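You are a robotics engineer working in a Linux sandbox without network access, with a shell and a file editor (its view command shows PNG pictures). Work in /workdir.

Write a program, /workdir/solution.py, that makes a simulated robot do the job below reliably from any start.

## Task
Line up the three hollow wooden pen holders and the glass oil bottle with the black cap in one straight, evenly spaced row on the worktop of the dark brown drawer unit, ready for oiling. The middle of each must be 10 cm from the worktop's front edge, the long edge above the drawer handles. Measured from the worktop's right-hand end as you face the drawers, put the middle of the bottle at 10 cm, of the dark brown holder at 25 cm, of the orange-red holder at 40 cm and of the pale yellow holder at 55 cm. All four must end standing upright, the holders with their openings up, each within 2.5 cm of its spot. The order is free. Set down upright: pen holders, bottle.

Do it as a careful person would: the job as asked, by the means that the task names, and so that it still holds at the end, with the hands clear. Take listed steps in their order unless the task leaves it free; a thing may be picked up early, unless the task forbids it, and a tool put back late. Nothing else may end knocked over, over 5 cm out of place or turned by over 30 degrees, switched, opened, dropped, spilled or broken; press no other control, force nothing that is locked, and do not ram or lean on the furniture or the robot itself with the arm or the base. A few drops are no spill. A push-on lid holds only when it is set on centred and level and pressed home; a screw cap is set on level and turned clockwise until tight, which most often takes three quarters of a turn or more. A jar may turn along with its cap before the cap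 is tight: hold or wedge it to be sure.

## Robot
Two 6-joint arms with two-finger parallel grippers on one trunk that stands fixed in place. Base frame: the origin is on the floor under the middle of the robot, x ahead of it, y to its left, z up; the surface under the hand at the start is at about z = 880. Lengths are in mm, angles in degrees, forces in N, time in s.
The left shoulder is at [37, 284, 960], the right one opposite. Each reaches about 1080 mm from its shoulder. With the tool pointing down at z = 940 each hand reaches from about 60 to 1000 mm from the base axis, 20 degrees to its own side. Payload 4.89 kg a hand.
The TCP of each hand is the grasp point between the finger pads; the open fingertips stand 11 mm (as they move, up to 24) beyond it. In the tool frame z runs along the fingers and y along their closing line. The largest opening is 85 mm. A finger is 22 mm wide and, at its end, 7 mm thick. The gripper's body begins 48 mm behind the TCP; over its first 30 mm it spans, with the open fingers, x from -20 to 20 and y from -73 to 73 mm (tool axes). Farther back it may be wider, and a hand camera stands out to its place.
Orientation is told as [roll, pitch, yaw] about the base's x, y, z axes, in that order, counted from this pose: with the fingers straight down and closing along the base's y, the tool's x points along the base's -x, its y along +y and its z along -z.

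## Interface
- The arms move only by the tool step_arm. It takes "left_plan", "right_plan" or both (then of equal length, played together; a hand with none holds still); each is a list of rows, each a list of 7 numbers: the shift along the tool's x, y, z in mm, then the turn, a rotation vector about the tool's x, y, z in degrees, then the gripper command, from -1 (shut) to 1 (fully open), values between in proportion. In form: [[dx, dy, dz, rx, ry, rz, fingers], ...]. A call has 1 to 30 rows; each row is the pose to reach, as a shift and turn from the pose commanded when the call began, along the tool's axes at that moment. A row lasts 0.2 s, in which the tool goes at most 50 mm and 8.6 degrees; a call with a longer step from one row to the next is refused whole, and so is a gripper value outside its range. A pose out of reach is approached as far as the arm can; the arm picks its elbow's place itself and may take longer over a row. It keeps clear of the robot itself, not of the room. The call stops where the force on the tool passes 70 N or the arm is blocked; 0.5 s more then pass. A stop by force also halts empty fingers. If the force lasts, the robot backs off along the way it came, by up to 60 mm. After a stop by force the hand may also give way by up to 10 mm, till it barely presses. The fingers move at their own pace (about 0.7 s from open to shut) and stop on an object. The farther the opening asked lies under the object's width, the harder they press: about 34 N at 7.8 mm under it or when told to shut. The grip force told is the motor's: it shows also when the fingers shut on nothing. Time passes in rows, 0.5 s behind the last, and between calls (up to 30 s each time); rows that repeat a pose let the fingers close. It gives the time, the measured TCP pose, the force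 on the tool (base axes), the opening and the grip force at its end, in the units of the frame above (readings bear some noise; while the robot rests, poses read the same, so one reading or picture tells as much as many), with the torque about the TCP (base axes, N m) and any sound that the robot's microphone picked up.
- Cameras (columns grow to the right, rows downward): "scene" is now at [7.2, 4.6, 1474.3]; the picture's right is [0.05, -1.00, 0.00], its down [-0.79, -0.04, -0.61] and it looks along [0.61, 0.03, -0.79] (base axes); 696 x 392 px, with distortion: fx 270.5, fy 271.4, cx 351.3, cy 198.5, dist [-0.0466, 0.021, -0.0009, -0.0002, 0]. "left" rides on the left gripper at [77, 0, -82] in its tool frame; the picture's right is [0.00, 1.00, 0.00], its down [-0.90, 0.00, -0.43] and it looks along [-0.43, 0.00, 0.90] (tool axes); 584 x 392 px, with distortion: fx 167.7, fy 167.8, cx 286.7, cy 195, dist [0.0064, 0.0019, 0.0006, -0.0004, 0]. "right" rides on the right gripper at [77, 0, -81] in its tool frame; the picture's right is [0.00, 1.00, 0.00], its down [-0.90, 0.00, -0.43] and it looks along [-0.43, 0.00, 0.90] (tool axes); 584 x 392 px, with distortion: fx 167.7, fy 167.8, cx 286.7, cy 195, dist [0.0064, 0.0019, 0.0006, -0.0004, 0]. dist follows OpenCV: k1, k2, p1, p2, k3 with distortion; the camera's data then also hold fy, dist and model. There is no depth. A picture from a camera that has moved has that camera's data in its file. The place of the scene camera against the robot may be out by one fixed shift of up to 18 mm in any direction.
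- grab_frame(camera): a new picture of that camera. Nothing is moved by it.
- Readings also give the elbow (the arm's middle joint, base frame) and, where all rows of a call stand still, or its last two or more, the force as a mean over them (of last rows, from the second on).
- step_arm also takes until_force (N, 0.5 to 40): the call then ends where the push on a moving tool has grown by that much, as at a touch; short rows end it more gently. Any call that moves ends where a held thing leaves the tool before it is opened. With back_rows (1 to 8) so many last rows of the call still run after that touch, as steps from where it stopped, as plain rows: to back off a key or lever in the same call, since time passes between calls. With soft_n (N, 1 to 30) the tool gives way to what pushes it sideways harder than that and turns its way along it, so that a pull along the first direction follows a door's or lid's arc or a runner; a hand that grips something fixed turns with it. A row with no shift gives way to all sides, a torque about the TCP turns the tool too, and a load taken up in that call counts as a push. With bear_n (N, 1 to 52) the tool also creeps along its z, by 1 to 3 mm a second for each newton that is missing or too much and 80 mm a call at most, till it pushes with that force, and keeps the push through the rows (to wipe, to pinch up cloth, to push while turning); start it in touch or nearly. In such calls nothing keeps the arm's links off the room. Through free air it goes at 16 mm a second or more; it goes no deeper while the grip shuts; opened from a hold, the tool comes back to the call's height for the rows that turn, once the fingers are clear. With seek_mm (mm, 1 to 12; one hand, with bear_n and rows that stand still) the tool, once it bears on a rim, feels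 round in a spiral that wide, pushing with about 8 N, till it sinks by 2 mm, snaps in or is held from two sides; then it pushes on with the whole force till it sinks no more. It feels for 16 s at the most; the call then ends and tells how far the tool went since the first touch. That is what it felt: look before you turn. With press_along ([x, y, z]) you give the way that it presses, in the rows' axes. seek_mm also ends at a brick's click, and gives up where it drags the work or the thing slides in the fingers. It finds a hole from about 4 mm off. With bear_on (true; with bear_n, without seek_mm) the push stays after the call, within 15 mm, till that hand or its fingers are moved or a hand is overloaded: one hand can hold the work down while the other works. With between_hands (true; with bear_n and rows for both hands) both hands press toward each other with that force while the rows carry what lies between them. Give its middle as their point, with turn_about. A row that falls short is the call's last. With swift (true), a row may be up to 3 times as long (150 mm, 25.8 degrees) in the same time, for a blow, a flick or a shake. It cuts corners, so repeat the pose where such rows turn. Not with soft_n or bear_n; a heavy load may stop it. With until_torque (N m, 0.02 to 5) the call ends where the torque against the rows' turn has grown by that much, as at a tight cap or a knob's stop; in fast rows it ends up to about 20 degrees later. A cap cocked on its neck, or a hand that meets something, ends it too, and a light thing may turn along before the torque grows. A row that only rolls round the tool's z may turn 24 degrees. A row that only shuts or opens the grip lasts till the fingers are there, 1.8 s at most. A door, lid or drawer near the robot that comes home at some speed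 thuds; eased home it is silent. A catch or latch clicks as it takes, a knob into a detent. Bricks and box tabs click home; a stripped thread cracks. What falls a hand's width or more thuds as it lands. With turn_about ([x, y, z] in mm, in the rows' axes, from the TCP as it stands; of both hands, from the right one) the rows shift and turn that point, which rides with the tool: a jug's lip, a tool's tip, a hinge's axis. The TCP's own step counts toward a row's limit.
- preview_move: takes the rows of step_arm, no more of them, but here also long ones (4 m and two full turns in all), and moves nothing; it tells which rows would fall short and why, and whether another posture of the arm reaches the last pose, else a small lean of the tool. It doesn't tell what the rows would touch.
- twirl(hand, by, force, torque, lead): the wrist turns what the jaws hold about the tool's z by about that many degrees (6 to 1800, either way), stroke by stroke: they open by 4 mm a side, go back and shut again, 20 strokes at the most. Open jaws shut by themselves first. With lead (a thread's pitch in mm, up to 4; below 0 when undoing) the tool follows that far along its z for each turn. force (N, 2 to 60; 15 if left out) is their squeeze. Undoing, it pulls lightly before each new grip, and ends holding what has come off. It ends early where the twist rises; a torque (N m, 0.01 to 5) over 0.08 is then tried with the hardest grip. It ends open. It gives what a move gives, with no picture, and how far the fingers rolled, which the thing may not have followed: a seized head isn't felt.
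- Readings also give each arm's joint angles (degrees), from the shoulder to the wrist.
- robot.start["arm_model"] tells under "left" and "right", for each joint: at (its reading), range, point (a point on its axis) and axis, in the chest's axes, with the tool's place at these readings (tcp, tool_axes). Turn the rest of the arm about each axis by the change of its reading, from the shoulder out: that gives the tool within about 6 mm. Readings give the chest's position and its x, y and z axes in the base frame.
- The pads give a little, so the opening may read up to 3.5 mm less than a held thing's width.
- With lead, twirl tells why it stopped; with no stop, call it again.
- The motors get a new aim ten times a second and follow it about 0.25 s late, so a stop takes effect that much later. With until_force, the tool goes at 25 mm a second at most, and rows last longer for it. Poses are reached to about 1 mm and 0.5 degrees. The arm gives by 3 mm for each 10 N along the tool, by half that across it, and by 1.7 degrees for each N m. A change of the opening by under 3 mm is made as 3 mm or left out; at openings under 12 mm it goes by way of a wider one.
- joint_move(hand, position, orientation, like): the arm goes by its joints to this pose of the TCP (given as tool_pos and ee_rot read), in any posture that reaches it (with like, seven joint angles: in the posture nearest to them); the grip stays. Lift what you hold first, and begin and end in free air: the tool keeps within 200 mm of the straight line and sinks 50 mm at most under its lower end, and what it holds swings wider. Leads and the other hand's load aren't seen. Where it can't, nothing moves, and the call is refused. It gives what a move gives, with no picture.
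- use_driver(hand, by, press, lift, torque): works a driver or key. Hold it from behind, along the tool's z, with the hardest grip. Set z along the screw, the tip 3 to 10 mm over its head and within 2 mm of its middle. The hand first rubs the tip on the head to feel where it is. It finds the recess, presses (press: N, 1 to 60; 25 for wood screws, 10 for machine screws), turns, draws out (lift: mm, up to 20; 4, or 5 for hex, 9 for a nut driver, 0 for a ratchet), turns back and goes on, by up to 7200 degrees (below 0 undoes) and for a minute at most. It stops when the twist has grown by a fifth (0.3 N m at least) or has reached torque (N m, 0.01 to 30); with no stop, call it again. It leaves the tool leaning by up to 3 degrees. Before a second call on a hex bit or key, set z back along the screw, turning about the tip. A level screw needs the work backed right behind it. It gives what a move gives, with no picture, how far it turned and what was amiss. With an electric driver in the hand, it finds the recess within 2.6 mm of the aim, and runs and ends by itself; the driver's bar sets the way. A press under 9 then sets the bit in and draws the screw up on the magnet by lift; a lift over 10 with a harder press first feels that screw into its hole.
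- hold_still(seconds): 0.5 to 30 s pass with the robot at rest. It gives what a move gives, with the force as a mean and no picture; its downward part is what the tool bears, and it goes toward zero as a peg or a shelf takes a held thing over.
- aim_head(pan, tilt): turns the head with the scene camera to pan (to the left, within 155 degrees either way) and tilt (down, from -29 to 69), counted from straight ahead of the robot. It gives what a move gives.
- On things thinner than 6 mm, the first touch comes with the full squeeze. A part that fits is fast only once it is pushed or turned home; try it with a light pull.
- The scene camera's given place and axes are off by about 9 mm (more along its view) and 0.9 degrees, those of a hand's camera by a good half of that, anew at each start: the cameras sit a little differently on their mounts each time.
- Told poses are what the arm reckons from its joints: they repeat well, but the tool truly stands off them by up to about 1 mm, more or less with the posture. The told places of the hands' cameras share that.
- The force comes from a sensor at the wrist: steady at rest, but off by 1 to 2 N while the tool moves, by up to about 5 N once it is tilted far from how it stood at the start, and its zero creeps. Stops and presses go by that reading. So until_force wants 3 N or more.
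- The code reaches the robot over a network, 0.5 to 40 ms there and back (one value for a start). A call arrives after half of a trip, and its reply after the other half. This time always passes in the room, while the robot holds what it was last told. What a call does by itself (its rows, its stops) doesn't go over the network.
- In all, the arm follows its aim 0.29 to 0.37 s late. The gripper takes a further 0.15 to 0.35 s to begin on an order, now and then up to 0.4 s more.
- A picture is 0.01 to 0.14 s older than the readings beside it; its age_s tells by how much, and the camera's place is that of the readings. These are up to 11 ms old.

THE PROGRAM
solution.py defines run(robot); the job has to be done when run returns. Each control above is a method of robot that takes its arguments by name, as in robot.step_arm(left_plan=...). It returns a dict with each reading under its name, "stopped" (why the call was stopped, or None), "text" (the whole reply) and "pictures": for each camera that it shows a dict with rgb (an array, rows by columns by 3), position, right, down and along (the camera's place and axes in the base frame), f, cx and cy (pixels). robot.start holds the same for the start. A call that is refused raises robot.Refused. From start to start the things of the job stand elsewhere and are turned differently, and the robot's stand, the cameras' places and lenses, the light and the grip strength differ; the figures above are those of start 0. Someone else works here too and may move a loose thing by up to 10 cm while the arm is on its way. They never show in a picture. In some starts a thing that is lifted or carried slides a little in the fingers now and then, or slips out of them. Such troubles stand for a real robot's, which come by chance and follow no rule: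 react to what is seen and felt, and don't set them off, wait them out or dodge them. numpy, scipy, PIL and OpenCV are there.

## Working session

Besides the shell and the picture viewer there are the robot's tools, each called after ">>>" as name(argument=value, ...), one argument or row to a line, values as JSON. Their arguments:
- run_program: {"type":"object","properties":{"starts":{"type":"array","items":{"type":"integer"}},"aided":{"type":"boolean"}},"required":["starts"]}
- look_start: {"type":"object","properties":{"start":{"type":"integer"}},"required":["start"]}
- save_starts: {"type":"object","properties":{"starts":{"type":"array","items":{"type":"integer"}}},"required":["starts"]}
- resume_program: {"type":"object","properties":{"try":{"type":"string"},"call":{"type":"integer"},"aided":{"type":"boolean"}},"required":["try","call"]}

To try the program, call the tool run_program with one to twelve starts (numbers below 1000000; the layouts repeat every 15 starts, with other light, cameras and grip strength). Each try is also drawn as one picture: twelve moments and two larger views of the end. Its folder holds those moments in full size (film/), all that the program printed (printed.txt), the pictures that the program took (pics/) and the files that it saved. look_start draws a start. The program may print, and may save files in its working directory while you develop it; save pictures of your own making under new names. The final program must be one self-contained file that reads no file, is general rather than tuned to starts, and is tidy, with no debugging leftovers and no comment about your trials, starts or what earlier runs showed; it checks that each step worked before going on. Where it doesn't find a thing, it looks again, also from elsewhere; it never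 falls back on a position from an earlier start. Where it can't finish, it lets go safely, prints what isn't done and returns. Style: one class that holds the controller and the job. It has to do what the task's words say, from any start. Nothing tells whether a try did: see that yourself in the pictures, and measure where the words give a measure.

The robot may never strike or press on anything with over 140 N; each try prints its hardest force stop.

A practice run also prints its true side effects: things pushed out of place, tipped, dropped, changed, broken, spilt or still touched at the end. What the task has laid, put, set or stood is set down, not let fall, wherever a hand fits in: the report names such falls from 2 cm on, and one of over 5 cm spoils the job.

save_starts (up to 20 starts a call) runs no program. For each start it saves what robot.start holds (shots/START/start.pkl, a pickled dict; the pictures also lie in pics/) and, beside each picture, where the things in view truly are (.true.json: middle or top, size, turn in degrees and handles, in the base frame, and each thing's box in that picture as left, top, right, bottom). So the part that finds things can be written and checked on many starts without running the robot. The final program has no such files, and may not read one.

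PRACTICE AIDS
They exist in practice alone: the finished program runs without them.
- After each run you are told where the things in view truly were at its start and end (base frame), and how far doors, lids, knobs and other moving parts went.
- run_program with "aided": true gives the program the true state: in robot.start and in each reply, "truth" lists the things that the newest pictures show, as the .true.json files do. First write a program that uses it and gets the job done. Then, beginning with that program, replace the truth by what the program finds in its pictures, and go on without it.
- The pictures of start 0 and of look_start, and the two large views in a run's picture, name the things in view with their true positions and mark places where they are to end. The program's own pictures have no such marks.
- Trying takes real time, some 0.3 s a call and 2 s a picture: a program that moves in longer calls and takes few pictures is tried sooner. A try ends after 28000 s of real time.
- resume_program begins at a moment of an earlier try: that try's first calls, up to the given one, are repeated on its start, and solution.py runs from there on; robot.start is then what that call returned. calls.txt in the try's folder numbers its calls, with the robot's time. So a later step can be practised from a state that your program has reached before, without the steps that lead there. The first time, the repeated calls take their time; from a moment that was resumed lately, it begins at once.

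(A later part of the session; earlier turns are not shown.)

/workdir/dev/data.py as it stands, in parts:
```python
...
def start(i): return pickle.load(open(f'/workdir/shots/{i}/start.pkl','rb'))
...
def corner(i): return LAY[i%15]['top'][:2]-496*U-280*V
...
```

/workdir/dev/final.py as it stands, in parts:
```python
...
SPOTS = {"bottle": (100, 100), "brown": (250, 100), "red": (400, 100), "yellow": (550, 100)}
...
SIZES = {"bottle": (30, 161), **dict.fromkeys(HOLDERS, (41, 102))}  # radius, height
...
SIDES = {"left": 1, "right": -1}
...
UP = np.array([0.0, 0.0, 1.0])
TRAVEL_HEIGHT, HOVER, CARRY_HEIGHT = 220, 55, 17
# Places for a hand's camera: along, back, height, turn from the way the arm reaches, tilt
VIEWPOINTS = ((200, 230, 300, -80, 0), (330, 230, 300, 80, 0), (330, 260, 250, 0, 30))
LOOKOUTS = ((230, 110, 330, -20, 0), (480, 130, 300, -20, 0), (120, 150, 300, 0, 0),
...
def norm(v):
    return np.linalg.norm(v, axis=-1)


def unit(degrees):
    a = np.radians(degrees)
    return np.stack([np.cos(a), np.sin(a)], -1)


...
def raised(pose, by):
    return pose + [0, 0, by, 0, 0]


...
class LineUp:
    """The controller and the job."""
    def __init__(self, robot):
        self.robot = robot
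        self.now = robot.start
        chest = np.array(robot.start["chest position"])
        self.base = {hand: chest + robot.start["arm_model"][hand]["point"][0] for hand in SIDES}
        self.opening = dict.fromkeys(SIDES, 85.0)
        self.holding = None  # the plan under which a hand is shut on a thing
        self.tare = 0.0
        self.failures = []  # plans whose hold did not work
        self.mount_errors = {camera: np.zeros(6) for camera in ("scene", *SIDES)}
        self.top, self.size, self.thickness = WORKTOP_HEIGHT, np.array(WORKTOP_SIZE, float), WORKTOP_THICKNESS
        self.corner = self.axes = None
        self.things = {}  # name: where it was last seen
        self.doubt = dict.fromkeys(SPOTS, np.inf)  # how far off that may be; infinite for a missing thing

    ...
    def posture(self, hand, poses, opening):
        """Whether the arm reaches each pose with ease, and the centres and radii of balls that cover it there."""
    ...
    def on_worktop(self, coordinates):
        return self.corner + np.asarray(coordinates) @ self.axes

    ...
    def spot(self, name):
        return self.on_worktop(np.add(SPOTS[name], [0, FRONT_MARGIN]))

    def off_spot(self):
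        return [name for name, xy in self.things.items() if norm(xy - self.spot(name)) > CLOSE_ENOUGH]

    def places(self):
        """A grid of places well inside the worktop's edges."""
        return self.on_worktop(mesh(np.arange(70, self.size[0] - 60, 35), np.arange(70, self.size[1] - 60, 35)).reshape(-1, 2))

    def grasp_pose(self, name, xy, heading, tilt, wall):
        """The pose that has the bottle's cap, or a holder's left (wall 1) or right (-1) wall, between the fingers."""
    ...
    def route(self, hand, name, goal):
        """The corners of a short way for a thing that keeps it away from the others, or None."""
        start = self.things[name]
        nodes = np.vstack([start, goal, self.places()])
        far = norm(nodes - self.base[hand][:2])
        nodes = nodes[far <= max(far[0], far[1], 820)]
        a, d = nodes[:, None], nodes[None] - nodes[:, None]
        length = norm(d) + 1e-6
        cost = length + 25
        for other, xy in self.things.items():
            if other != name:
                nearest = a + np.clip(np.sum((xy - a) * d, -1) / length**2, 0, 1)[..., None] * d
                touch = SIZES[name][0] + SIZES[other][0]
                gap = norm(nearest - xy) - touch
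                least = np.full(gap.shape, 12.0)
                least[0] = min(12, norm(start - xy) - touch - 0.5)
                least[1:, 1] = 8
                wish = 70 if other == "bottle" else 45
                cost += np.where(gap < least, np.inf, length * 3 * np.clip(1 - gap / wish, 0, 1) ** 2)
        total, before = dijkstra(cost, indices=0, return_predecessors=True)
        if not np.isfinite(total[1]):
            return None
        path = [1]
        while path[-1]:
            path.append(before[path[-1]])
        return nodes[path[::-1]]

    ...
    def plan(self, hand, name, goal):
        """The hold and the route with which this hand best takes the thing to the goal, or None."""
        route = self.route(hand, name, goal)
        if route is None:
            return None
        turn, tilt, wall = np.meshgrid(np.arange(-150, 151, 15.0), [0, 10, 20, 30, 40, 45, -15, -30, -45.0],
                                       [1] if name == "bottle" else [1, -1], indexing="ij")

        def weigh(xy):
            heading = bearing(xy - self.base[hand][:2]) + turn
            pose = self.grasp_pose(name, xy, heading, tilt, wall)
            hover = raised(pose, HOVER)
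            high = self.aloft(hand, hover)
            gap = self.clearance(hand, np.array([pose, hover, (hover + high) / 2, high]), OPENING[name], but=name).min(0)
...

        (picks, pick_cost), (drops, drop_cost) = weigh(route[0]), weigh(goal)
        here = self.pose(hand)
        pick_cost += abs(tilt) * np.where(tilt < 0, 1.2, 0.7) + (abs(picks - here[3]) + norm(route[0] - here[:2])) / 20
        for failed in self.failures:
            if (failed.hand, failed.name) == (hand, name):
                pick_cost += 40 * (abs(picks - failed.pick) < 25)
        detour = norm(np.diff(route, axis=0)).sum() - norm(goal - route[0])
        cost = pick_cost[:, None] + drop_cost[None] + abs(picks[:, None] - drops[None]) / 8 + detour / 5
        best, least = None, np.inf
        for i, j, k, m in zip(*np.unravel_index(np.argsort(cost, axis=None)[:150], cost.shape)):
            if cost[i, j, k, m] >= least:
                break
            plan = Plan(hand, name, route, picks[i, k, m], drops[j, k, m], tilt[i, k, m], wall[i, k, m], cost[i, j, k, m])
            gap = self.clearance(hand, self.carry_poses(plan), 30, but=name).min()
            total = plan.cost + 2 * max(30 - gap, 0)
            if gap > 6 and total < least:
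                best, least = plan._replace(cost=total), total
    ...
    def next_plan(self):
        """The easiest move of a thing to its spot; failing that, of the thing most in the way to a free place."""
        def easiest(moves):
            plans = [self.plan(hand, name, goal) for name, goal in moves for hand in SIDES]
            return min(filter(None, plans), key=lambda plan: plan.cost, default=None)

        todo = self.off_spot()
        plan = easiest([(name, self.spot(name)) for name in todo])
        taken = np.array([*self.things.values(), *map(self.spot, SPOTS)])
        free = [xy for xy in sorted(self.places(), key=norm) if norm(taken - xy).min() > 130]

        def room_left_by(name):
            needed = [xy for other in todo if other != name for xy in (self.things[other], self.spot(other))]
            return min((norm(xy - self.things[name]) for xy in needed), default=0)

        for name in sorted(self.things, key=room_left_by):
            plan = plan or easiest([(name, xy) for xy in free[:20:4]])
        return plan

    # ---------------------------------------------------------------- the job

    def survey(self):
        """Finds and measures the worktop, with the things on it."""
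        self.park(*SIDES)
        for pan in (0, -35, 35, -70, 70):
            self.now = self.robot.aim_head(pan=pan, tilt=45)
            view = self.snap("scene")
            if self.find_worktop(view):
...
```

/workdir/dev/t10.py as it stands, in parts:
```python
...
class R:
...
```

>>> run_program(
  starts=[74,75,76,77,79,80,81,82,84,86,88,98],
  aided=true,
)

```text
start 74: the program ran to its end; ended at 212 s after 127 calls; force stops 0; side effects: none; picture: runs/008_start74/film.png
truly, at the start (base frame, mm): finished maple pen holder middle [776.0, 2.0, 931.0], turned 135.0 degrees; far drawer unit worktop top [846.0, 74.0, 880.0], turned -135.0 degrees; finished cherry pen holder middle [571.0, -189.0, 931.0], turned 135.0 degrees; finished walnut pen holder middle [889.0, 101.0, 931.0], turned 135.0 degrees; bottle of finishing oil middle [923.0, -164.0, 959.0], turned -40.0 degrees; lid middle [923.0, -164.0, 1033.0], turned -40.0 degrees
truly, at the end (base frame, mm): finished maple pen holder middle [750.0, 241.0, 931.0], turned 139.0 degrees; far drawer unit worktop top [846.0, 74.0, 880.0], turned -135.0 degrees; finished cherry pen holder middle [644.0, 134.0, 931.0], turned 139.0 degrees; finished walnut pen holder middle [537.0, 28.0, 931.0], turned 131.0 degrees; bottle of finishing oil middle [430.0, -80.0, 959.0], turned -13.0 degrees; lid middle [430.0, -80.0, 1033.0], turned -13.0 degrees
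truly, parts that move: top far drawer unit drawer slides from 0 (shut) to 445 (open) mm: 0 at the start, 0 to 0 on the way, 0 at the end; second far drawer unit drawer slides from 0 (shut) to 445 (open) mm: 0 at the start, 0 to 0 on the way, 0 at the end
Done: the oil bottle stands 4 mm from its spot.
Done: the dark brown holder stands 2 mm from its spot.
Done: the orange-red holder stands 1 mm from its spot.
Done: the pale yellow holder stands 2 mm from its spot.

start 75: the program ran to its end; ended at 219 s after 131 calls; force stops 0; side effects: none; picture: runs/008_start75/film.png
truly, at the start (base frame, mm): finished maple pen holder middle [769.0, 54.0, 931.0], turned 135.0 degrees; finished cherry pen holder middle [564.0, -137.0, 931.0], turned 135.0 degrees; finished walnut pen holder middle [882.0, 153.0, 931.0], turned 135.0 degrees; bottle of finishing oil middle [843.0, -151.0, 959.0], turned 62.0 degrees; lid middle [843.0, -151.0, 1033.0], turned 62.0 degrees
truly, at the end (base frame, mm): finished maple pen holder middle [752.0, 241.0, 931.0], turned 134.0 degrees; far drawer unit worktop top [846.0, 74.0, 880.0], turned -135.0 degrees; finished cherry pen holder middle [644.0, 135.0, 931.0], turned 146.0 degrees; finished walnut pen holder middle [537.0, 27.0, 931.0], turned 114.0 degrees; bottle of finishing oil middle [434.0, -78.0, 959.0], turned 100.0 degrees; lid middle [434.0, -78.0, 1033.0], turned 100.0 degrees
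truly, parts that move: top far drawer unit drawer slides from 0 (shut) to 445 (open) mm: 0 at the start, 0 to 0 on the way, 0 at the end; second far drawer unit drawer slides from 0 (shut) to 445 (open) mm: 0 at the start, 0 to 0 on the way, 0 at the end
The orange-red holder has slipped; it will be taken anew.
Done: the oil bottle stands 1 mm from its spot.
Done: the dark brown holder stands 4 mm from its spot.
Done: the orange-red holder stands 0 mm from its spot.
Done: the pale yellow holder stands 1 mm from its spot.

start 76: the program ran to its end; ended at 194 s after 118 calls; force stops 0; side effects: none; picture: runs/008_start76/film.png
truly, at the start (base frame, mm): finished maple pen holder middle [792.0, -14.0, 931.0], turned 135.0 degrees; far drawer unit worktop top [846.0, 74.0, 880.0], turned -135.0 degrees; finished cherry pen holder middle [587.0, -205.0, 931.0], turned 135.0 degrees; finished walnut pen holder middle [905.0, 85.0, 931.0], turned 135.0 degrees; bottle of finishing oil middle [822.0, -212.0, 959.0], turned 178.0 degrees; lid middle [822.0, -212.0, 1033.0], turned 178.0 degrees
truly, at the end (base frame, mm): finished maple pen holder middle [748.0, 239.0, 931.0], turned 137.0 degrees; far drawer unit worktop top [846.0, 74.0, 880.0], turned -135.0 degrees; finished cherry pen holder middle [645.0, 132.0, 931.0], turned 144.0 degrees; finished walnut pen holder middle [537.0, 27.0, 931.0], turned 85.0 degrees; bottle of finishing oil middle [433.0, -79.0, 959.0], turned -155.0 degrees; lid middle [433.0, -79.0, 1033.0], turned -155.0 degrees
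truly, parts that move: top far drawer unit drawer slides from 0 (shut) to 445 (open) mm: 0 at the start, 0 to 0 on the way, 0 at the end; second far drawer unit drawer slides from 0 (shut) to 445 (open) mm: 0 at the start, 0 to 0 on the way, 0 at the end
Done: the oil bottle stands 2 mm from its spot.
Done: the dark brown holder stands 2 mm from its spot.
Done: the orange-red holder stands 3 mm from its spot.
Done: the pale yellow holder stands 1 mm from its spot.

start 77: the program ran to its end; ended at 185 s after 112 calls; force stops 0; side effects: none; picture: runs/008_start77/film.png
truly, at the start (base frame, mm): finished maple pen holder middle [691.0, 87.0, 931.0], turned 135.0 degrees; finished cherry pen holder middle [486.0, -104.0, 931.0], turned 135.0 degrees; finished walnut pen holder middle [804.0, 186.0, 931.0], turned 135.0 degrees; bottle of finishing oil middle [547.0, -226.0, 959.0], turned 171.0 degrees; lid middle [547.0, -226.0, 1033.0], turned 171.0 degrees
truly, at the end (base frame, mm): finished maple pen holder middle [714.0, 276.0, 931.0], turned 140.0 degrees; far drawer unit worktop top [810.0, 109.0, 880.0], turned -135.0 degrees; finished cherry pen holder middle [607.0, 170.0, 931.0], turned 145.0 degrees; finished walnut pen holder middle [502.0, 63.0, 931.0], turned 69.0 degrees; bottle of finishing oil middle [396.0, -43.0, 959.0], turned -177.0 degrees; lid middle [396.0, -43.0, 1033.0], turned -177.0 degrees
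truly, parts that move: top far drawer unit drawer slides from 0 (shut) to 445 (open) mm: 0 at the start, 0 to 0 on the way, 0 at the end; second far drawer unit drawer slides from 0 (shut) to 445 (open) mm: 0 at the start, 0 to 0 on the way, 0 at the end
Done: the oil bottle stands 3 mm from its spot.
Done: the dark brown holder stands 3 mm from its spot.
Done: the orange-red holder stands 1 mm from its spot.
Done: the pale yellow holder stands 1 mm from its spot.

start 79: the program ran to its end; ended at 203 s after 127 calls; force stops 0; side effects: none; picture: runs/008_start79/film.png
truly, at the start (base frame, mm): finished maple pen holder middle [850.0, -1.0, 931.0], turned 135.0 degrees; far drawer unit worktop top [881.0, 109.0, 880.0], turned -135.0 degrees; finished cherry pen holder middle [645.0, -192.0, 931.0], turned 135.0 degrees; finished walnut pen holder middle [963.0, 98.0, 931.0], turned 135.0 degrees; bottle of finishing oil middle [690.0, -335.0, 959.0], turned 58.0 degrees; lid middle [690.0, -335.0, 1033.0], turned 58.0 degrees
truly, at the end (base frame, mm): finished maple pen holder middle [785.0, 277.0, 931.0], turned 138.0 degrees; far drawer unit worktop top [881.0, 109.0, 880.0], turned -135.0 degrees; finished cherry pen holder middle [679.0, 170.0, 931.0], turned 142.0 degrees; finished walnut pen holder middle [573.0, 65.0, 931.0], turned 144.0 degrees; bottle of finishing oil middle [468.0, -41.0, 959.0], turned 78.0 degrees
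truly, parts that move: top far drawer unit drawer slides from 0 (shut) to 445 (open) mm: 0 at the start, 0 to 0 on the way, 0 at the end; second far drawer unit drawer slides from 0 (shut) to 445 (open) mm: 0 at the start, 0 to 0 on the way, 0 at the end
Done: the oil bottle stands 1 mm from its spot.
Done: the dark brown holder stands 2 mm from its spot.
Done: the orange-red holder stands 1 mm from its spot.
Done: the pale yellow holder stands 2 mm from its spot.

start 80: the program ran to its end; ended at 259 s after 164 calls; force stops 0; side effects: none; picture: runs/008_start80/film.png
truly, at the start (base frame, mm): finished maple pen holder middle [782.0, -4.0, 931.0], turned 135.0 degrees; far drawer unit worktop top [846.0, 74.0, 880.0], turned -135.0 degrees; finished cherry pen holder middle [577.0, -195.0, 931.0], turned 135.0 degrees; finished walnut pen holder middle [895.0, 95.0, 931.0], turned 135.0 degrees; bottle of finishing oil middle [750.0, -129.0, 959.0], turned 146.0 degrees; lid middle [750.0, -129.0, 1033.0], turned 146.0 degrees
truly, at the end (base frame, mm): finished maple pen holder middle [751.0, 240.0, 931.0], turned 114.0 degrees; far drawer unit worktop top [846.0, 74.0, 880.0], turned -135.0 degrees; finished cherry pen holder middle [644.0, 134.0, 931.0], turned 147.0 degrees; finished walnut pen holder middle [540.0, 27.0, 931.0], turned 62.0 degrees; bottle of finishing oil middle [433.0, -79.0, 959.0], turned 150.0 degrees; lid middle [433.0, -79.0, 1033.0], turned 150.0 degrees
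truly, parts that move: top far drawer unit drawer slides from 0 (shut) to 445 (open) mm: 0 at the start, 0 to 0 on the way, 0 at the end; second far drawer unit drawer slides from 0 (shut) to 445 (open) mm: 0 at the start, 0 to 0 on the way, 0 at the end
The pale yellow holder has slipped; it will be taken anew.
The dark brown holder has slipped; it will be taken anew.
The dark brown holder has slipped; it will be taken anew.
Done: the oil bottle stands 1 mm from its spot.
Done: the dark brown holder stands 1 mm from its spot.
Done: the orange-red holder stands 2 mm from its spot.
Done: the pale yellow holder stands 2 mm from its spot.

start 81: the program ran to its end; ended at 223 s after 143 calls; force stops 0; side effects: none; picture: runs/008_start81/film.png
truly, at the start (base frame, mm): finished maple pen holder middle [770.0, 125.0, 931.0], turned 135.0 degrees; far drawer unit worktop top [810.0, 109.0, 880.0], turned -135.0 degrees; finished cherry pen holder middle [565.0, -66.0, 931.0], turned 135.0 degrees; finished walnut pen holder middle [883.0, 224.0, 931.0], turned 135.0 degrees; bottle of finishing oil middle [607.0, -168.0, 959.0], turned -144.0 degrees; lid middle [607.0, -168.0, 1033.0], turned -144.0 degrees
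truly, at the end (base frame, mm): finished maple pen holder middle [716.0, 276.0, 931.0], turned 142.0 degrees; far drawer unit worktop top [810.0, 109.0, 880.0], turned -135.0 degrees; finished cherry pen holder middle [608.0, 172.0, 931.0], turned 148.0 degrees; finished walnut pen holder middle [505.0, 65.0, 931.0], turned 67.0 degrees; bottle of finishing oil middle [399.0, -42.0, 959.0], turned -135.0 degrees; lid middle [399.0, -42.0, 1033.0], turned -135.0 degrees
truly, parts that move: top far drawer unit drawer slides from 0 (shut) to 445 (open) mm: 0 at the start, 0 to 0 on the way, 0 at the end; second far drawer unit drawer slides from 0 (shut) to 445 (open) mm: 0 at the start, 0 to 0 on the way, 0 at the end
The dark brown holder has slipped; it will be taken anew.
The dark brown holder has slipped; it will be taken anew.
Done: the oil bottle stands 2 mm from its spot.
Done: the dark brown holder stands 0 mm from its spot.
Done: the orange-red holder stands 3 mm from its spot.
Done: the pale yellow holder stands 0 mm from its spot.

start 82: the program ran to its end; ended at 190 s after 115 calls; force stops 0; side effects: none; picture: runs/008_start82/film.png
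truly, at the start (base frame, mm): finished maple pen holder middle [820.0, 28.0, 931.0], turned 135.0 degrees; far drawer unit worktop top [881.0, 109.0, 880.0], turned -135.0 degrees; finished cherry pen holder middle [615.0, -163.0, 931.0], turned 135.0 degrees; finished walnut pen holder middle [933.0, 127.0, 931.0], turned 135.0 degrees; bottle of finishing oil middle [762.0, -235.0, 959.0], turned -156.0 degrees; lid middle [762.0, -235.0, 1033.0], turned -156.0 degrees
truly, at the end (base frame, mm): finished maple pen holder middle [785.0, 275.0, 931.0], turned 138.0 degrees; far drawer unit worktop top [881.0, 109.0, 880.0], turned -135.0 degrees; finished cherry pen holder middle [680.0, 168.0, 931.0], turned 140.0 degrees; finished walnut pen holder middle [574.0, 64.0, 931.0], turned 104.0 degrees; bottle of finishing oil middle [468.0, -44.0, 959.0], turned -143.0 degrees; lid middle [468.0, -44.0, 1033.0], turned -143.0 degrees
truly, parts that move: top far drawer unit drawer slides from 0 (shut) to 445 (open) mm: 0 at the start, 0 to 0 on the way, 0 at the end; second far drawer unit drawer slides from 0 (shut) to 445 (open) mm: 0 at the start, 0 to 0 on the way, 0 at the end
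Done: the oil bottle stands 2 mm from its spot.
Done: the dark brown holder stands 1 mm from its spot.
Done: the orange-red holder stands 2 mm from its spot.
Done: the pale yellow holder stands 1 mm from its spot.

start 84: the program ran to its end; ended at 203 s after 123 calls; force stops 0; side effects: none; picture: runs/008_start84/film.png
truly, at the start (base frame, mm): finished maple pen holder middle [726.0, 11.0, 931.0], turned 135.0 degrees; far drawer unit worktop top [846.0, 74.0, 880.0], turned -135.0 degrees; finished cherry pen holder middle [521.0, -180.0, 931.0], turned 135.0 degrees; finished walnut pen holder middle [839.0, 110.0, 931.0], turned 135.0 degrees; bottle of finishing oil middle [677.0, -175.0, 959.0], turned -88.0 degrees; lid middle [677.0, -175.0, 1033.0], turned -88.0 degrees
truly, at the end (base frame, mm): finished maple pen holder middle [750.0, 237.0, 931.0], turned 137.0 degrees; far drawer unit worktop top [846.0, 74.0, 880.0], turned -135.0 degrees; finished cherry pen holder middle [645.0, 133.0, 931.0], turned 151.0 degrees; finished walnut pen holder middle [538.0, 26.0, 931.0], turned 121.0 degrees; bottle of finishing oil middle [432.0, -80.0, 959.0], turned -82.0 degrees; lid middle [432.0, -80.0, 1033.0], turned -82.0 degrees
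truly, parts that move: top far drawer unit drawer slides from 0 (shut) to 445 (open) mm: 0 at the start, 0 to 0 on the way, 0 at the end; second far drawer unit drawer slides from 0 (shut) to 445 (open) mm: 0 at the start, 0 to 0 on the way, 0 at the end
The dark brown holder has slipped; it will be taken anew.
Done: the oil bottle stands 3 mm from its spot.
Done: the dark brown holder stands 2 mm from its spot.
Done: the orange-red holder stands 2 mm from its spot.
Done: the pale yellow holder stands 3 mm from its spot.

start 86: the program ran to its end; ended at 188 s after 112 calls; force stops 0; side effects: none; picture: runs/008_start86/film.png
truly, at the start (base frame, mm): finished maple pen holder middle [727.0, 82.0, 931.0], turned 135.0 degrees; far drawer unit worktop top [846.0, 144.0, 880.0], turned -135.0 degrees; finished cherry pen holder middle [522.0, -109.0, 931.0], turned 135.0 degrees; finished walnut pen holder middle [840.0, 181.0, 931.0], turned 135.0 degrees; bottle of finishing oil middle [822.0, -98.0, 959.0], turned -131.0 degrees; lid middle [822.0, -98.0, 1033.0], turned -131.0 degrees
truly, at the end (base frame, mm): finished maple pen holder middle [751.0, 309.0, 931.0], turned 134.0 degrees; far drawer unit worktop top [846.0, 144.0, 880.0], turned -135.0 degrees; finished cherry pen holder middle [643.0, 204.0, 931.0], turned 149.0 degrees; finished walnut pen holder middle [536.0, 97.0, 931.0], turned 131.0 degrees; bottle of finishing oil middle [431.0, -6.0, 959.0], turned -147.0 degrees
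truly, parts that move: top far drawer unit drawer slides from 0 (shut) to 445 (open) mm: 0 at the start, 0 to 0 on the way, 0 at the end; second far drawer unit drawer slides from 0 (shut) to 445 (open) mm: 0 at the start, 0 to 0 on the way, 0 at the end
Done: the oil bottle stands 2 mm from its spot.
Done: the dark brown holder stands 3 mm from its spot.
Done: the orange-red holder stands 0 mm from its spot.
Done: the pale yellow holder stands 2 mm from its spot.

start 88: the program ran to its end; ended at 184 s after 112 calls; force stops 0; side effects: none; picture: runs/008_start88/film.png
truly, at the start (base frame, mm): finished maple pen holder middle [735.0, 90.0, 931.0], turned 135.0 degrees; far drawer unit worktop top [810.0, 109.0, 880.0], turned -135.0 degrees; finished cherry pen holder middle [530.0, -101.0, 931.0], turned 135.0 degrees; finished walnut pen holder middle [848.0, 189.0, 931.0], turned 135.0 degrees; bottle of finishing oil middle [687.0, -56.0, 959.0], turned 91.0 degrees; lid middle [687.0, -56.0, 1033.0], turned 91.0 degrees
truly, at the end (base frame, mm): finished maple pen holder middle [714.0, 273.0, 931.0], turned 130.0 degrees; far drawer unit worktop top [810.0, 109.0, 880.0], turned -135.0 degrees; finished cherry pen holder middle [607.0, 171.0, 931.0], turned 149.0 degrees; finished walnut pen holder middle [502.0, 61.0, 931.0], turned 94.0 degrees; bottle of finishing oil middle [396.0, -44.0, 959.0], turned 95.0 degrees; lid middle [396.0, -44.0, 1033.0], turned 95.0 degrees
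truly, parts that move: top far drawer unit drawer slides from 0 (shut) to 445 (open) mm: 0 at the start, 0 to 0 on the way, 0 at the end; second far drawer unit drawer slides from 0 (shut) to 445 (open) mm: 0 at the start, 0 to 0 on the way, 0 at the end
Done: the oil bottle stands 4 mm from its spot.
Done: the dark brown holder stands 3 mm from its spot.
Done: the orange-red holder stands 2 mm from its spot.
Done: the pale yellow holder stands 3 mm from its spot.

start 98: the program ran to its end; ended at 202 s after 126 calls; force stops 0; side effects: none; picture: runs/008_start98/film.png
truly, at the start (base frame, mm): finished maple pen holder middle [841.0, 55.0, 931.0], turned 135.0 degrees; finished cherry pen holder middle [636.0, -136.0, 931.0], turned 135.0 degrees; finished walnut pen holder middle [955.0, 154.0, 931.0], turned 135.0 degrees; bottle of finishing oil middle [762.0, -234.0, 959.0], turned 117.0 degrees; lid middle [762.0, -234.0, 1033.0], turned 117.0 degrees
truly, at the end (base frame, mm): finished maple pen holder middle [821.0, 239.0, 931.0], turned 147.0 degrees; far drawer unit worktop top [916.0, 74.0, 880.0], turned -135.0 degrees; finished cherry pen holder middle [713.0, 133.0, 931.0], turned 145.0 degrees; finished walnut pen holder middle [608.0, 27.0, 931.0], turned 74.0 degrees; bottle of finishing oil middle [502.0, -77.0, 959.0], turned 125.0 degrees; lid middle [502.0, -77.0, 1033.0], turned 125.0 degrees
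truly, parts that move: top far drawer unit drawer slides from 0 (shut) to 445 (open) mm: 0 at the start, 0 to 0 on the way, 0 at the end; second far drawer unit drawer slides from 0 (shut) to 445 (open) mm: 0 at the start, 0 to 0 on the way, 0 at the end
The dark brown holder has slipped; it will be taken anew.
Done: the oil bottle stands 2 mm from its spot.
Done: the dark brown holder stands 3 mm from its spot.
Done: the orange-red holder stands 2 mm from its spot.
Done: the pale yellow holder stands 2 mm from its spot.
```

```bash
cd /workdir; python3 dev/sumlog.py 008 | cut -c1-420; for f in runs/008_start*/log.txt; do grep -B4 -E "weight [a-z]+ (0\.[0-6]|-)" $f | grep -E "truth|weight" | cut -c1-110 | tr '\n' ' ' | sed 's/  */ /g; s/truth/\n truth/g'; done
```

```text
74 rounds 1 missing 0 r:red l:yellow [16 approach left yellow:+d2e1JUMP57] l:yellow l:brown r:bottle
75 rounds 1 missing 0 r:red (light 0.10) r:red l:yellow l:brown r:bottle
76 rounds 1 missing 0 r:red r:bottle l:yellow l:brown
77 rounds 1 missing 0 r:red r:bottle l:yellow l:brown
79 rounds 1 missing 0 r:red r:bottle l:yellow l:brown [32 approach left brown:+d6e2JUMP62] l:brown [33 approach left brown:+d4e1JUMP19] l:brown
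80 rounds 1 missing 0 r:bottle r:red [16 approach right red:+d3e1JUMP83] r:red l:yellow (light -0.10) l:yellow l:brown (light -0.80) l:brown (light -1.80) l:brown
81 rounds 1 missing 0 r:red r:bottle l:yellow l:brown (light -2.10) l:brown (light -2.10) l:brown
82 rounds 1 missing 0 r:red r:bottle l:yellow l:brown
84 rounds 1 missing 0 r:red r:bottle l:yellow l:brown (light 0.40) l:brown
86 rounds 1 missing 0 r:red l:yellow l:brown l:bottle
88 rounds 1 missing 0 r:red r:bottle l:yellow l:brown
98 rounds 1 missing 0 r:red r:bottle l:yellow l:brown (light 0.10) l:brown
holder [-2.1 -1.4  1.2  1.9  2.5  3. ]
bottle [1.9 2.  2.3 3.  3.7 4.2]
 load 1.3 weight red 2.00 
 truth red [594.0, -35.0, 947.0] -> [629.0, 83.0, 932.0] tilt 2 load -0.6 weight red 0.10  
 truth yellow [782.0, -4.0, 931.0] -> [784.0, -7.0, 932.0] tilt 2 load -0.0 weight yellow -0.10 
 truth brown [896.0, 94.0, 932.0] -> [898.0, 96.0, 931.0] tilt 0 load -0.4 weight brown -0.80 load 2.2 weight brown 1.70 
 truth brown [804.0, 56.0, 933.0] -> [693.0, 10.0, 933.0] tilt 2 load -1.3 weight brown -1.80  load 1.3 weight brown 1.80 
 truth brown [884.0, 224.0, 946.0] -> [808.0, 157.0, 931.0] tilt 0 load -2.6 weight brown -2.10 load 1.7 weight brown 2.20 
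 truth brown [723.0, 100.0, 947.0] -> [623.0, 36.0, 931.0] tilt 0 load -2.6 weight brown -2.10  load 2.2 weight brown 1.70 
 truth brown [841.0, 109.0, 945.0] -> [751.0, 55.0, 948.0] tilt 3 load 0.9 weight brown 0.40  load 1.4 weight brown 2.10 
 truth brown [954.0, 153.0, 945.0] -> [878.0, 83.0, 933.0] tilt 2 load -0.6 weight brown 0.10 
```

```bash
cd /workdir; awk '/PLAN left yellow/{p=1} p' runs/008_start80/log.txt | grep -v "  look" | cut -c1-120 | head -78 | sed 's/stopped in row.*/STOP/; s/  */ /g'
```

```text
PLAN left yellow cost 40 pick/drop/tilt/wall [-1.0, -15.0, 0.0, 1.0] [[783.0, -7.0], [751.0, 239.0]]
 t 127.9 right [350.0, -421.0, 1249.0] F [0.4, -1.3, 0.0] w 44.4 
 t 132.1 left [770.0, 34.0, 1099.0] F [-0.1, 0.5, 0.5] w 44.4 
 t 134.0 left [784.0, 28.0, 1028.0] F [-0.1, -0.2, -0.4] w 44.4 
 t 137.6 left [784.0, 27.0, 972.0] F [0.3, 0.7, -0.2] w 44.4 
 load 0.1 
 truth yellow [782.0, -4.0, 931.0] -> [784.0, -7.0, 932.0] tilt 2
 t 141.3 left [784.0, 27.0, 974.0] F [-0.6, 0.5, 3.2] w 10.3 
 t 142.9 left [784.0, 28.0, 988.0] F [0.6, -0.4, -0.1] w 9.6 
 load -0.0 weight yellow -0.10
 t 145.5 left [784.0, 28.0, 988.0] F [-0.3, 0.1, 0.0] w 9.6 STOP
 truth yellow [784.0, -5.0, 933.0] -> [784.0, -5.0, 931.0] tilt 0
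 t 147.1 left [784.0, 28.0, 988.0] F [-0.5, 0.1, -0.2] w 43.9 
 t 148.8 left [784.0, 28.0, 1043.0] F [0.1, -0.2, -0.6] w 43.9 
PLAN left yellow cost 11 pick/drop/tilt/wall [-0.0, -15.0, 0.0, 1.0] [[786.0, -5.0], [751.0, 239.0]]
 t 151.4 left [772.0, 36.0, 1099.0] F [-0.2, -0.6, 0.0] w 43.9 
 t 153.3 left [786.0, 28.0, 1028.0] F [-0.4, 0.0, 0.1] w 43.9 
 t 156.9 left [786.0, 29.0, 973.0] F [-0.9, 0.3, 0.1] w 43.9 
 load -0.1 
 truth yellow [784.0, -5.0, 931.0] -> [785.0, -5.0, 932.0] tilt 2
 t 160.4 left [786.0, 28.0, 975.0] F [-0.1, 0.3, 3.1] w 10.1 
 truth yellow [785.0, -5.0, 932.0] -> [785.0, -4.0, 945.0] tilt 3
 t 161.9 left [786.0, 28.0, 988.0] F [-0.4, 0.3, -2.1] w 10.1 
 load 2.0 weight yellow 2.10
 truth yellow [785.0, -4.0, 945.0] -> [770.0, 100.0, 946.0] tilt 3
 t 166.0 left [774.0, 133.0, 990.0] F [0.1, 0.3, -1.6] w 10.1 
 load 1.6 weight yellow 1.70
 truth yellow [770.0, 100.0, 946.0] -> [753.0, 223.0, 947.0] tilt 3
 t 170.0 left [762.0, 255.0, 990.0] F [-0.1, -0.2, -1.3] w 10.1 
 load 1.3 weight yellow 1.40
 truth yellow [753.0, 223.0, 947.0] -> [751.0, 240.0, 946.0] tilt 3
 t 172.9 left [760.0, 272.0, 990.0] F [-0.5, -0.5, -1.7] w 10.1 
 truth yellow [751.0, 240.0, 946.0] -> [751.0, 240.0, 933.0] tilt 3
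 t 175.4 left [760.0, 272.0, 976.0] F [-0.3, 0.3, 0.2] w 10.1 STOP
 truth yellow [751.0, 240.0, 933.0] -> [751.0, 240.0, 931.0] tilt 0
 t 176.9 left [760.0, 272.0, 976.0] F [-0.2, 0.2, 0.1] w 44.4 
 t 178.6 left [760.0, 272.0, 1031.0] F [-0.3, 0.4, -0.5] w 44.4 
PLAN left brown cost 38 pick/drop/tilt/wall [-21.0, -69.0, 20.0, -1.0] [[897.0, 93.0], [660.0, -2.0], [540.0, 26.0]]
 t 182.3 left [882.0, 63.0, 1097.0] F [-0.3, 0.6, -0.6] w 44.4 
 t 184.1 left [881.0, 65.0, 1031.0] F [-0.5, 0.5, -0.4] w 44.4 
 t 187.7 left [881.0, 65.0, 975.0] F [-0.2, 0.1, -0.2] w 44.4 
 load 0.4 
 t 191.2 left [881.0, 65.0, 975.0] F [0.3, 1.0, 0.5] w 12.0 
 truth brown [896.0, 94.0, 932.0] -> [898.0, 96.0, 931.0] tilt 0
 t 192.8 left [880.0, 66.0, 992.0] F [-0.2, -0.2, -0.9] w 10.8 
 load -0.4 weight brown -0.80
 t 195.4 left [880.0, 66.0, 992.0] F [0.4, -0.7, 0.0] w 10.8 STOP
 t 197.1 left [880.0, 66.0, 992.0] F [-0.4, -0.5, -1.2] w 43.9 
 t 198.8 left [880.0, 66.0, 1047.0] F [0.0, 0.2, -1.7] w 43.9 
PLAN left brown cost 29 pick/drop/tilt/wall [-21.0, -69.0, 20.0, -1.0] [[900.0, 96.0], [660.0, -2.0], [540.0, 26.0]]
 t 200.9 left [883.0, 67.0, 1099.0] F [-0.2, 0.1, -1.0] w 43.9 
 t 202.6 left [884.0, 66.0, 1030.0] F [0.0, 0.0, -0.6] w 43.7 
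 t 206.2 left [884.0, 66.0, 975.0] F [-0.2, -0.4, -0.6] w 43.7 
 load 0.5 
 t 209.7 left [884.0, 67.0, 976.0] F [0.0, 0.0, 1.5] w 12.0 
 truth brown [898.0, 96.0, 932.0] -> [897.0, 96.0, 946.0] tilt 2
 t 211.2 left [884.0, 67.0, 991.0] F [-0.2, -0.3, -3.2] w 12.0 
 load 3.0 weight brown 2.50
 truth brown [897.0, 96.0, 946.0] -> [805.0, 56.0, 933.0] tilt 3
 t 215.3 left [780.0, 32.0, 993.0] F [0.1, 0.0, -1.5] w 10.8 
 load 2.2 weight brown 1.70
 truth brown [804.0, 56.0, 933.0] -> [693.0, 10.0, 933.0] tilt 2
 t 219.4 left [663.0, -6.0, 992.0] F [0.1, -0.3, 0.3] w 10.8 
 load -1.3 weight brown -1.80
 t 222.2 left [662.0, -6.0, 992.0] F [0.5, 0.1, 0.5] w 11.3 STOP
 truth brown [693.0, 10.0, 933.0] -> [692.0, 10.0, 931.0] tilt 0
 t 223.8 left [662.0, -7.0, 992.0] F [-0.1, -0.3, -1.2] w 43.9 
 t 225.5 left [662.0, -6.0, 1047.0] F [0.2, -0.6, -1.5] w 43.9 
PLAN left brown cost 15 pick/drop/tilt/wall [-48.0, -84.0, 0.0, 1.0] [[694.0, 10.0], [660.0, -2.0], [540.0, 26.0]]
 t 228.2 left [719.0, 32.0, 1099.0] F [-0.8, 0.2, -0.3] w 43.9 
 t 230.1 left [719.0, 32.0, 1029.0] F [-0.1, 0.1, 0.7] w 43.9 
 t 233.8 left [720.0, 32.0, 973.0] F [0.3, 0.0, -0.4] w 43.9 
 load 0.5 
 truth brown [692.0, 10.0, 931.0] -> [694.0, 10.0, 932.0] tilt 2
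 t 237.3 left [720.0, 32.0, 975.0] F [-0.3, 0.2, 3.4] w 10.3 
 truth brown [694.0, 10.0, 932.0] -> [694.0, 11.0, 944.0] tilt 3
 t 238.8 left [720.0, 33.0, 987.0] F [0.5, 0.0, -1.8] w 10.3 
 load 2.0 weight brown 1.50
```

View /workdir/runs/008_start80/film.png

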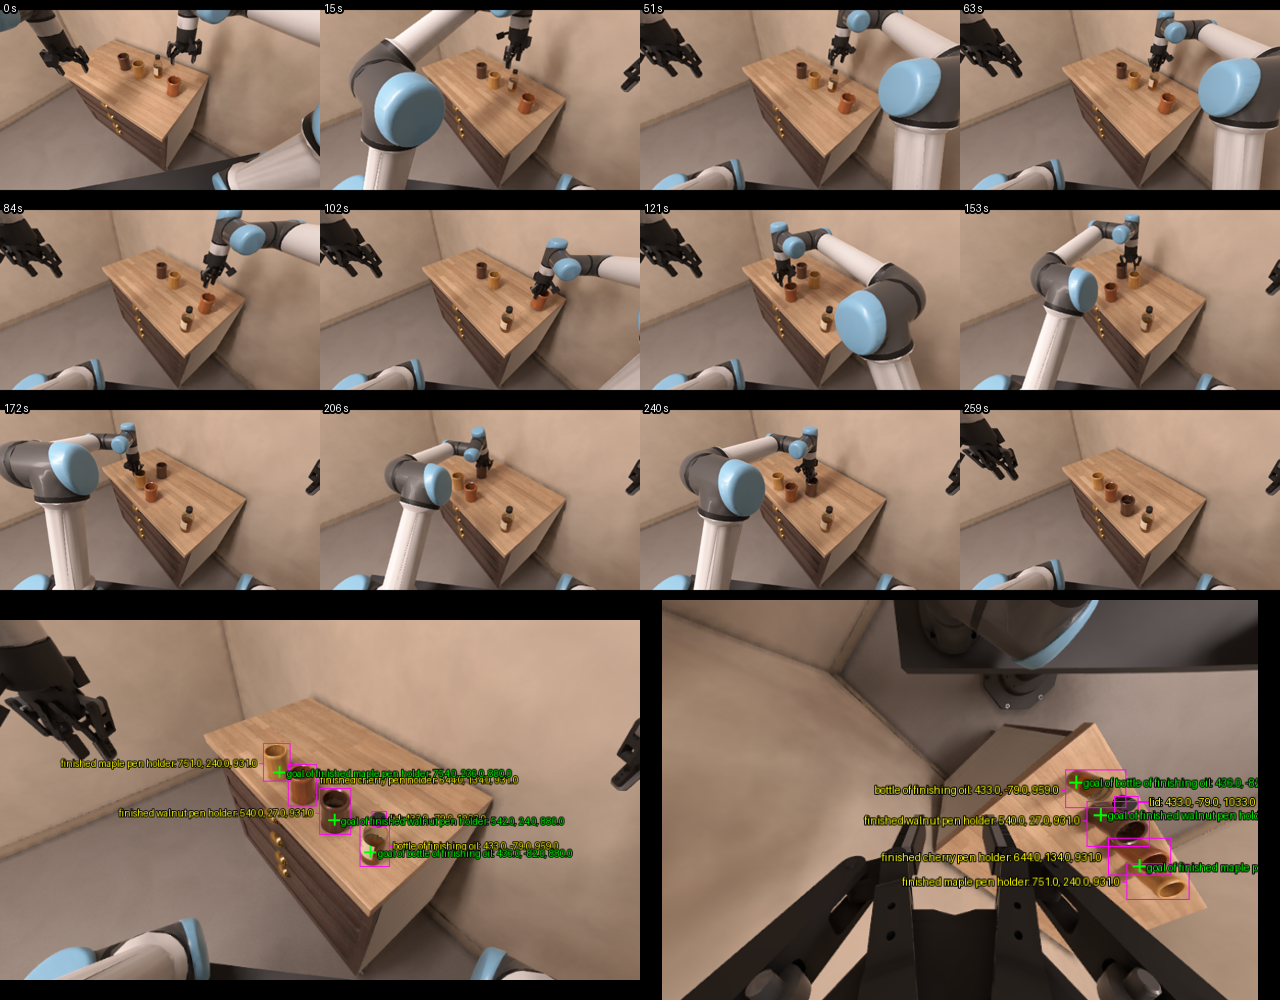

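```bash
cd /workdir; cat > dev/slips.py <<'EOF'
import glob,re,sys,collections
for f in sorted(glob.glob('/workdir/runs/0*_start*/log.txt')):
    if f.split('/')[3][:3] not in sys.argv[1:]: continue
    Z={}; out=[]; off=None; name=None
    for l in open(f):
        w=l.split()
        if l.startswith('PLAN'): name=w[2]; off=None; held=False
        m=re.match(r'\s+truth (\w+) \[.*\] -> \[(.*)\] tilt (\S+)',l)
        if m: Z[m[1]]=float(m[2].split(',')[2]); tilt=m[3]
        m=re.match(r'\s+t \S+ \w+ \[(.*?)\] F .* w (\S+)',l)
        if m and name:
            z=float(m[1].split(',')[2]); wd=float(m[2]); Z.setdefault(name,959 if name=='bottle' else 931)
            if wd<35:
                o=z-Z[name]
                if off is not None and o-off>4: out.append(f'{name}:{o-off:.0f}')
                if off is None or o-off>4: off=o
    print(f.split('/')[3],out) if out else None
EOF
python3 dev/slips.py 007 008
```

```text
007_start63 ['brown:19']
007_start70 ['red:5']
007_start72 ['red:5', 'red:10', 'brown:5']
008_start75 ['red:16', 'red:6']
008_start76 ['red:5']
008_start80 ['yellow:14', 'brown:17', 'brown:15']
008_start81 ['brown:16', 'brown:18']
008_start84 ['brown:7', 'brown:5']
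008_start98 ['brown:13']
```

```bash
cd /workdir/dev; cat > t14.py <<'EOF'
from t10 import *
import time,sys
rng=np.random.default_rng(int(sys.argv[1])); N=int(sys.argv[2]); bad=0; extra=0
def ok(j,n,xy):
    l=(xy-j.corner)@j.axes.T; r=SIZES[n][0]
    return (l>r+3).all() and (l<j.size-r-3).all() and all(norm(xy-p)>r+SIZES[m][0]+1 for m,p in j.things.items() if m!=n)
for it in range(N):
    i=int(rng.integers(15))
    r=R(); r.start=start(i); j=LineUp(r); j.corner=corner(i)-4*U-10*V; j.axes=np.array([U,V]); j.things={n:LAY[i][n][:2] for n in SPOTS}
    out=[]; moved=set()
    while j.off_spot() and len(out)<14:
        p=j.next_plan()
        if p is None: out.append('NONE'); break
        if p.name not in moved:
            moved.add(p.name)
            for _ in range(30):
                xy=j.things[p.name]+rng.uniform(60,100)*unit(rng.uniform(0,360))
                if ok(j,p.name,xy): j.things[p.name]=xy; break
            continue
        out.append(f'{p.hand[0]}:{p.name}:{p.cost:.0f}:t{p.tilt:.0f}'); j.things[p.name]=p.route[-1]
    if len(out)>4 or 'NONE' in out:
        bad+=bool(j.off_spot()); extra+=not j.off_spot()
        print(i,out[:7],{n:(j.things[n].round().tolist(),((j.things[n]-j.corner)@j.axes.T).round().tolist(),round(min(norm(j.things[n]-j.base[h][:2]) for h in SIDES))) for n in j.off_spot()},flush=True)
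print('bad',bad,'extra',extra,'of',N)
EOF
export OMP_NUM_THREADS=1 OPENBLAS_NUM_THREADS=1; (timeout 560 python3 t14.py 1 55 > o1.txt &  timeout 560 python3 t14.py 2 55 > o2.txt; wait); cat o1.txt o2.txt | cut -c1-260
```

```text
4 ['r:red:21:t10', 'r:bottle:12:t0', 'l:yellow:36:t10', 'l:red:16:t0', 'r:red:20:t10', 'l:red:16:t0', 'r:red:20:t10'] {'brown': ([1053.0, 77.0], [599.0, 434.0], 1050), 'red': ([669.0, -138.0], [175.0, 315.0], 671)}
8 ['l:red:18:t0', 'r:bottle:15:t0', 'l:yellow:29:t0', 'l:yellow:26:t0', 'l:yellow:27:t0', 'l:yellow:26:t0', 'l:yellow:27:t0'] {'brown': ([917.0, 234.0], [614.0, 178.0], 877), 'yellow': ([704.0, -74.0], [245.0, 245.0], 731)}
bad 2 extra 0 of 55
bad 0 extra 0 of 55
```

```bash
cd /workdir; for i in 74 79 80; do grep -B2 "JUMP" runs/008_start$i/log.txt | grep truth; done; cd dev; cat > t15.py <<'EOF'
from t10 import *
r=R(); r.start=start(4); j=LineUp(r); print(j.base)
for tilt in (0,20,30,40,45,50,55,60):
    out=[]
    for lift in (0,55):
        best=(0,0)
        for turn in np.arange(-30,31,5.):
            d=np.arange(700,1200,2.)[:,None]; xy=j.base['left'][:2]+d*unit(-20.)
            for wall in (1,-1):
                ok=j.posture('left',raised(j.grasp_pose('brown',xy,-20+turn+0*d[:,0],tilt,wall),lift),44)[0]
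                if ok.any(): best=max(best,(d[ok].max(),turn))
        out.append(best)
    print(tilt,np.array(out).tolist())
for i in range(15): print(i,[ (n,round(min(norm(LAY[i][n][:2]-j.base[h][:2]) for h in SIDES))) for n in SPOTS])
EOF
python3 t15.py
```

```text
      truth yellow [776.0, 2.0, 931.0] -> [727.0, -27.0, 931.0] tilt 0
      truth brown [963.0, 98.0, 931.0] -> [1007.0, 142.0, 931.0] tilt 0
      truth brown [1007.0, 142.0, 931.0] -> [1021.0, 156.0, 931.0] tilt 0
      truth red [577.0, -195.0, 931.0] -> [607.0, -274.0, 931.0] tilt 0
{'left': array([ 59.9, 419.9, 959.9]), 'right': array([  59.9, -420.1,  959.9])}
0 [[892.0, 30.0], [870.0, 30.0]]
20 [[976.0, 30.0], [960.0, 25.0]]
30 [[1014.0, 15.0], [1000.0, 15.0]]
40 [[1046.0, -10.0], [1034.0, -10.0]]
45 [[1060.0, -15.0], [1048.0, 10.0]]
50 [[1070.0, -10.0], [1060.0, -5.0]]
55 [[1078.0, -10.0], [1070.0, -10.0]]
60 [[1084.0, -10.0], [1078.0, -10.0]]
0 [('bottle', 828), ('brown', 864), ('red', 578), ('yellow', 798)]
1 [('bottle', 790), ('brown', 909), ('red', 569), ('yellow', 837)]
2 [('bottle', 524), ('brown', 780), ('red', 531), ('yellow', 714)]
3 [('bottle', 659), ('brown', 835), ('red', 595), ('yellow', 760)]
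4 [('bottle', 636), ('brown', 959), ('red', 628), ('yellow', 894)]
5 [('bottle', 749), ('brown', 896), ('red', 564), ('yellow', 833)]
6 [('bottle', 602), ('brown', 846), ('red', 617), ('yellow', 769)]
7 [('bottle', 726), ('brown', 921), ('red', 612), ('yellow', 855)]
8 [('bottle', 726), ('brown', 934), ('red', 642), ('yellow', 862)]
9 [('bottle', 664), ('brown', 838), ('red', 520), ('yellow', 782)]
10 [('bottle', 802), ('brown', 905), ('red', 657), ('yellow', 827)]
11 [('bottle', 827), ('brown', 816), ('red', 557), ('yellow', 748)]
12 [('bottle', 597), ('brown', 780), ('red', 531), ('yellow', 714)]
13 [('bottle', 725), ('brown', 821), ('red', 568), ('yellow', 751)]
14 [('bottle', 900), ('brown', 888), ('red', 561), ('yellow', 829)]
```

```bash
cd /workdir/dev; python3 - <<'EOF'
s=open('final.py').read()
def rep(a,b):
    global s
    assert s.count(a)==1,(s.count(a),a)
    s=s.replace(a,b)
rep('''        far = norm(nodes - self.base[hand][:2])
        nodes = nodes[far <= max(far[0], far[1], 820)]
''','''        far = norm(nodes - self.base[hand][:2])
        stretch = np.maximum(far - max(far[0], far[1], 820), 0)
        nodes, stretch = nodes[stretch < 80], stretch[stretch < 80]
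''')
rep('cost = length + 25\n','cost = length + 25 + 2 * stretch\n')
rep('[0, 10, 20, 30, 40, 45, -15, -30, -45.0]','TILTS')
rep('''np.meshgrid(np.arange(-150, 151, 15.0), TILTS,
                                       [1] if name == "bottle" else [1, -1], indexing="ij")''','''np.meshgrid(np.arange(-150, 151, 15.0), TILTS, [1] if name == "bottle" else [1, -1], indexing="ij")''')
rep('''TRAVEL_HEIGHT, HOVER, CARRY_HEIGHT = 220, 55, 17
''','''TRAVEL_HEIGHT, HOVER, CARRY_HEIGHT = 220, 55, 17
TILTS = (0.0, 10, 20, 30, 40, 45, 54, -15, -30, -45)
''')
rep('''        cost = pick_cost[:, None] + drop_cost[None] + abs(picks[:, None] - drops[None]) / 8 + detour / 5
''','''        crowding = sum(max(140 - norm(xy - goal), 0) for other, xy in self.things.items() if other != name)
        pick_cost += detour / 5 + crowding + 200 * self.set_aside.count(name)
        cost = pick_cost[:, None] + drop_cost[None] + abs(picks[:, None] - drops[None]) / 8
''')
a=s.index('        todo = self.off_spot()\n        plan = easiest'); b=s.index('    # ---------------------------------------------------------------- the job')
s=s[:a]+'''        def room_left_by(name):
            needed = [xy for other in todo if other != name for xy in (self.things[other], self.spot(other))]
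            return min((norm(xy - self.things[name]) for xy in needed), default=0)

        todo = self.off_spot()
        if plan := easiest([(name, self.spot(name)) for name in todo]):
            return plan
        taken = np.array([*self.things.values(), *map(self.spot, SPOTS)])
        free = [xy for xy in sorted(self.places(), key=norm) if norm(taken - xy).min() > 130]
        for name in sorted(self.things, key=room_left_by):
            if room_left_by(name) < 200 and (plan := easiest([(name, xy) for xy in free[:20:4]])):
                self.set_aside.append(name)
                return plan
        return None

'''+s[b:]
rep('''        self.failures = []  # plans whose hold did not work
''','''        self.failures = []  # plans whose hold did not work
        self.set_aside = []  # things moved out of the way; they go to their spots last
''')
open('final.py','w').write(s)
EOF
export OMP_NUM_THREADS=1 OPENBLAS_NUM_THREADS=1; (timeout 570 python3 t14.py 1 75 > o1.txt &  timeout 570 python3 t14.py 3 75 > o2.txt; wait); cat o1.txt o2.txt | cut -c1-260
```

```text
4 ['r:red:21:t10', 'r:bottle:12:t0', 'l:yellow:36:t10', 'l:brown:170:t54', 'r:brown:218:t0'] {}
bad 0 extra 1 of 75
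bad 0 extra 0 of 75
```

```bash
cd /workdir/dev; cat > t16.py <<'EOF'
from t10 import *
import time,sys
rng=np.random.default_rng(int(sys.argv[1])); N=int(sys.argv[2]); bad=0; cnt=[]; worst=0
for it in range(N):
    i=int(rng.integers(15))
    r=R(); r.start=start(i); j=LineUp(r); j.corner=corner(i)-4*U-10*V; j.axes=np.array([U,V])
    if it%3==0: j.things={n:j.spot(m)+rng.normal(0,10,2) for n,m in zip(SPOTS,rng.permutation(list(SPOTS)))}
    else:
        for n in SPOTS:
            while True:
                xy=j.on_worktop([rng.uniform(50,650),rng.uniform(50,300 if it%3==1 else 500)])
                if all(norm(xy-p)>SIZES[n][0]+SIZES[m][0]+3 for m,p in j.things.items()) and min(norm(xy-j.base[h][:2]) for h in SIDES)<1000: j.things[n]=xy; break
    first={n:((p-j.corner)@j.axes.T).round().tolist() for n,p in j.things.items()}
    out=[]
    while j.off_spot() and len(out)<14:
        t=time.time(); p=j.next_plan(); worst=max(worst,time.time()-t)
        if p is None: out.append('NONE'); break
        out.append(f'{p.hand[0]}:{p.name}:{p.cost:.0f}:t{p.tilt:.0f}'); j.things[p.name]=p.route[-1]
    cnt.append(len(out))
    if j.off_spot():
        bad+=1; print(i,first,out[:7],j.off_spot(),flush=True)
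print('bad',bad,'of',N,np.bincount(cnt),worst)
EOF
export OMP_NUM_THREADS=1 OPENBLAS_NUM_THREADS=1; (timeout 570 python3 t16.py 1 60 > o1.txt &  timeout 570 python3 t16.py 3 60 > o2.txt; wait); cat o1.txt o2.txt | cut -c1-300
```

```text
bad 0 of 60 [ 0  0  2  0 34 21  3] 2.205658197402954
bad 0 of 60 [ 0  0  0  0 40 17  3] 2.588162660598755
```

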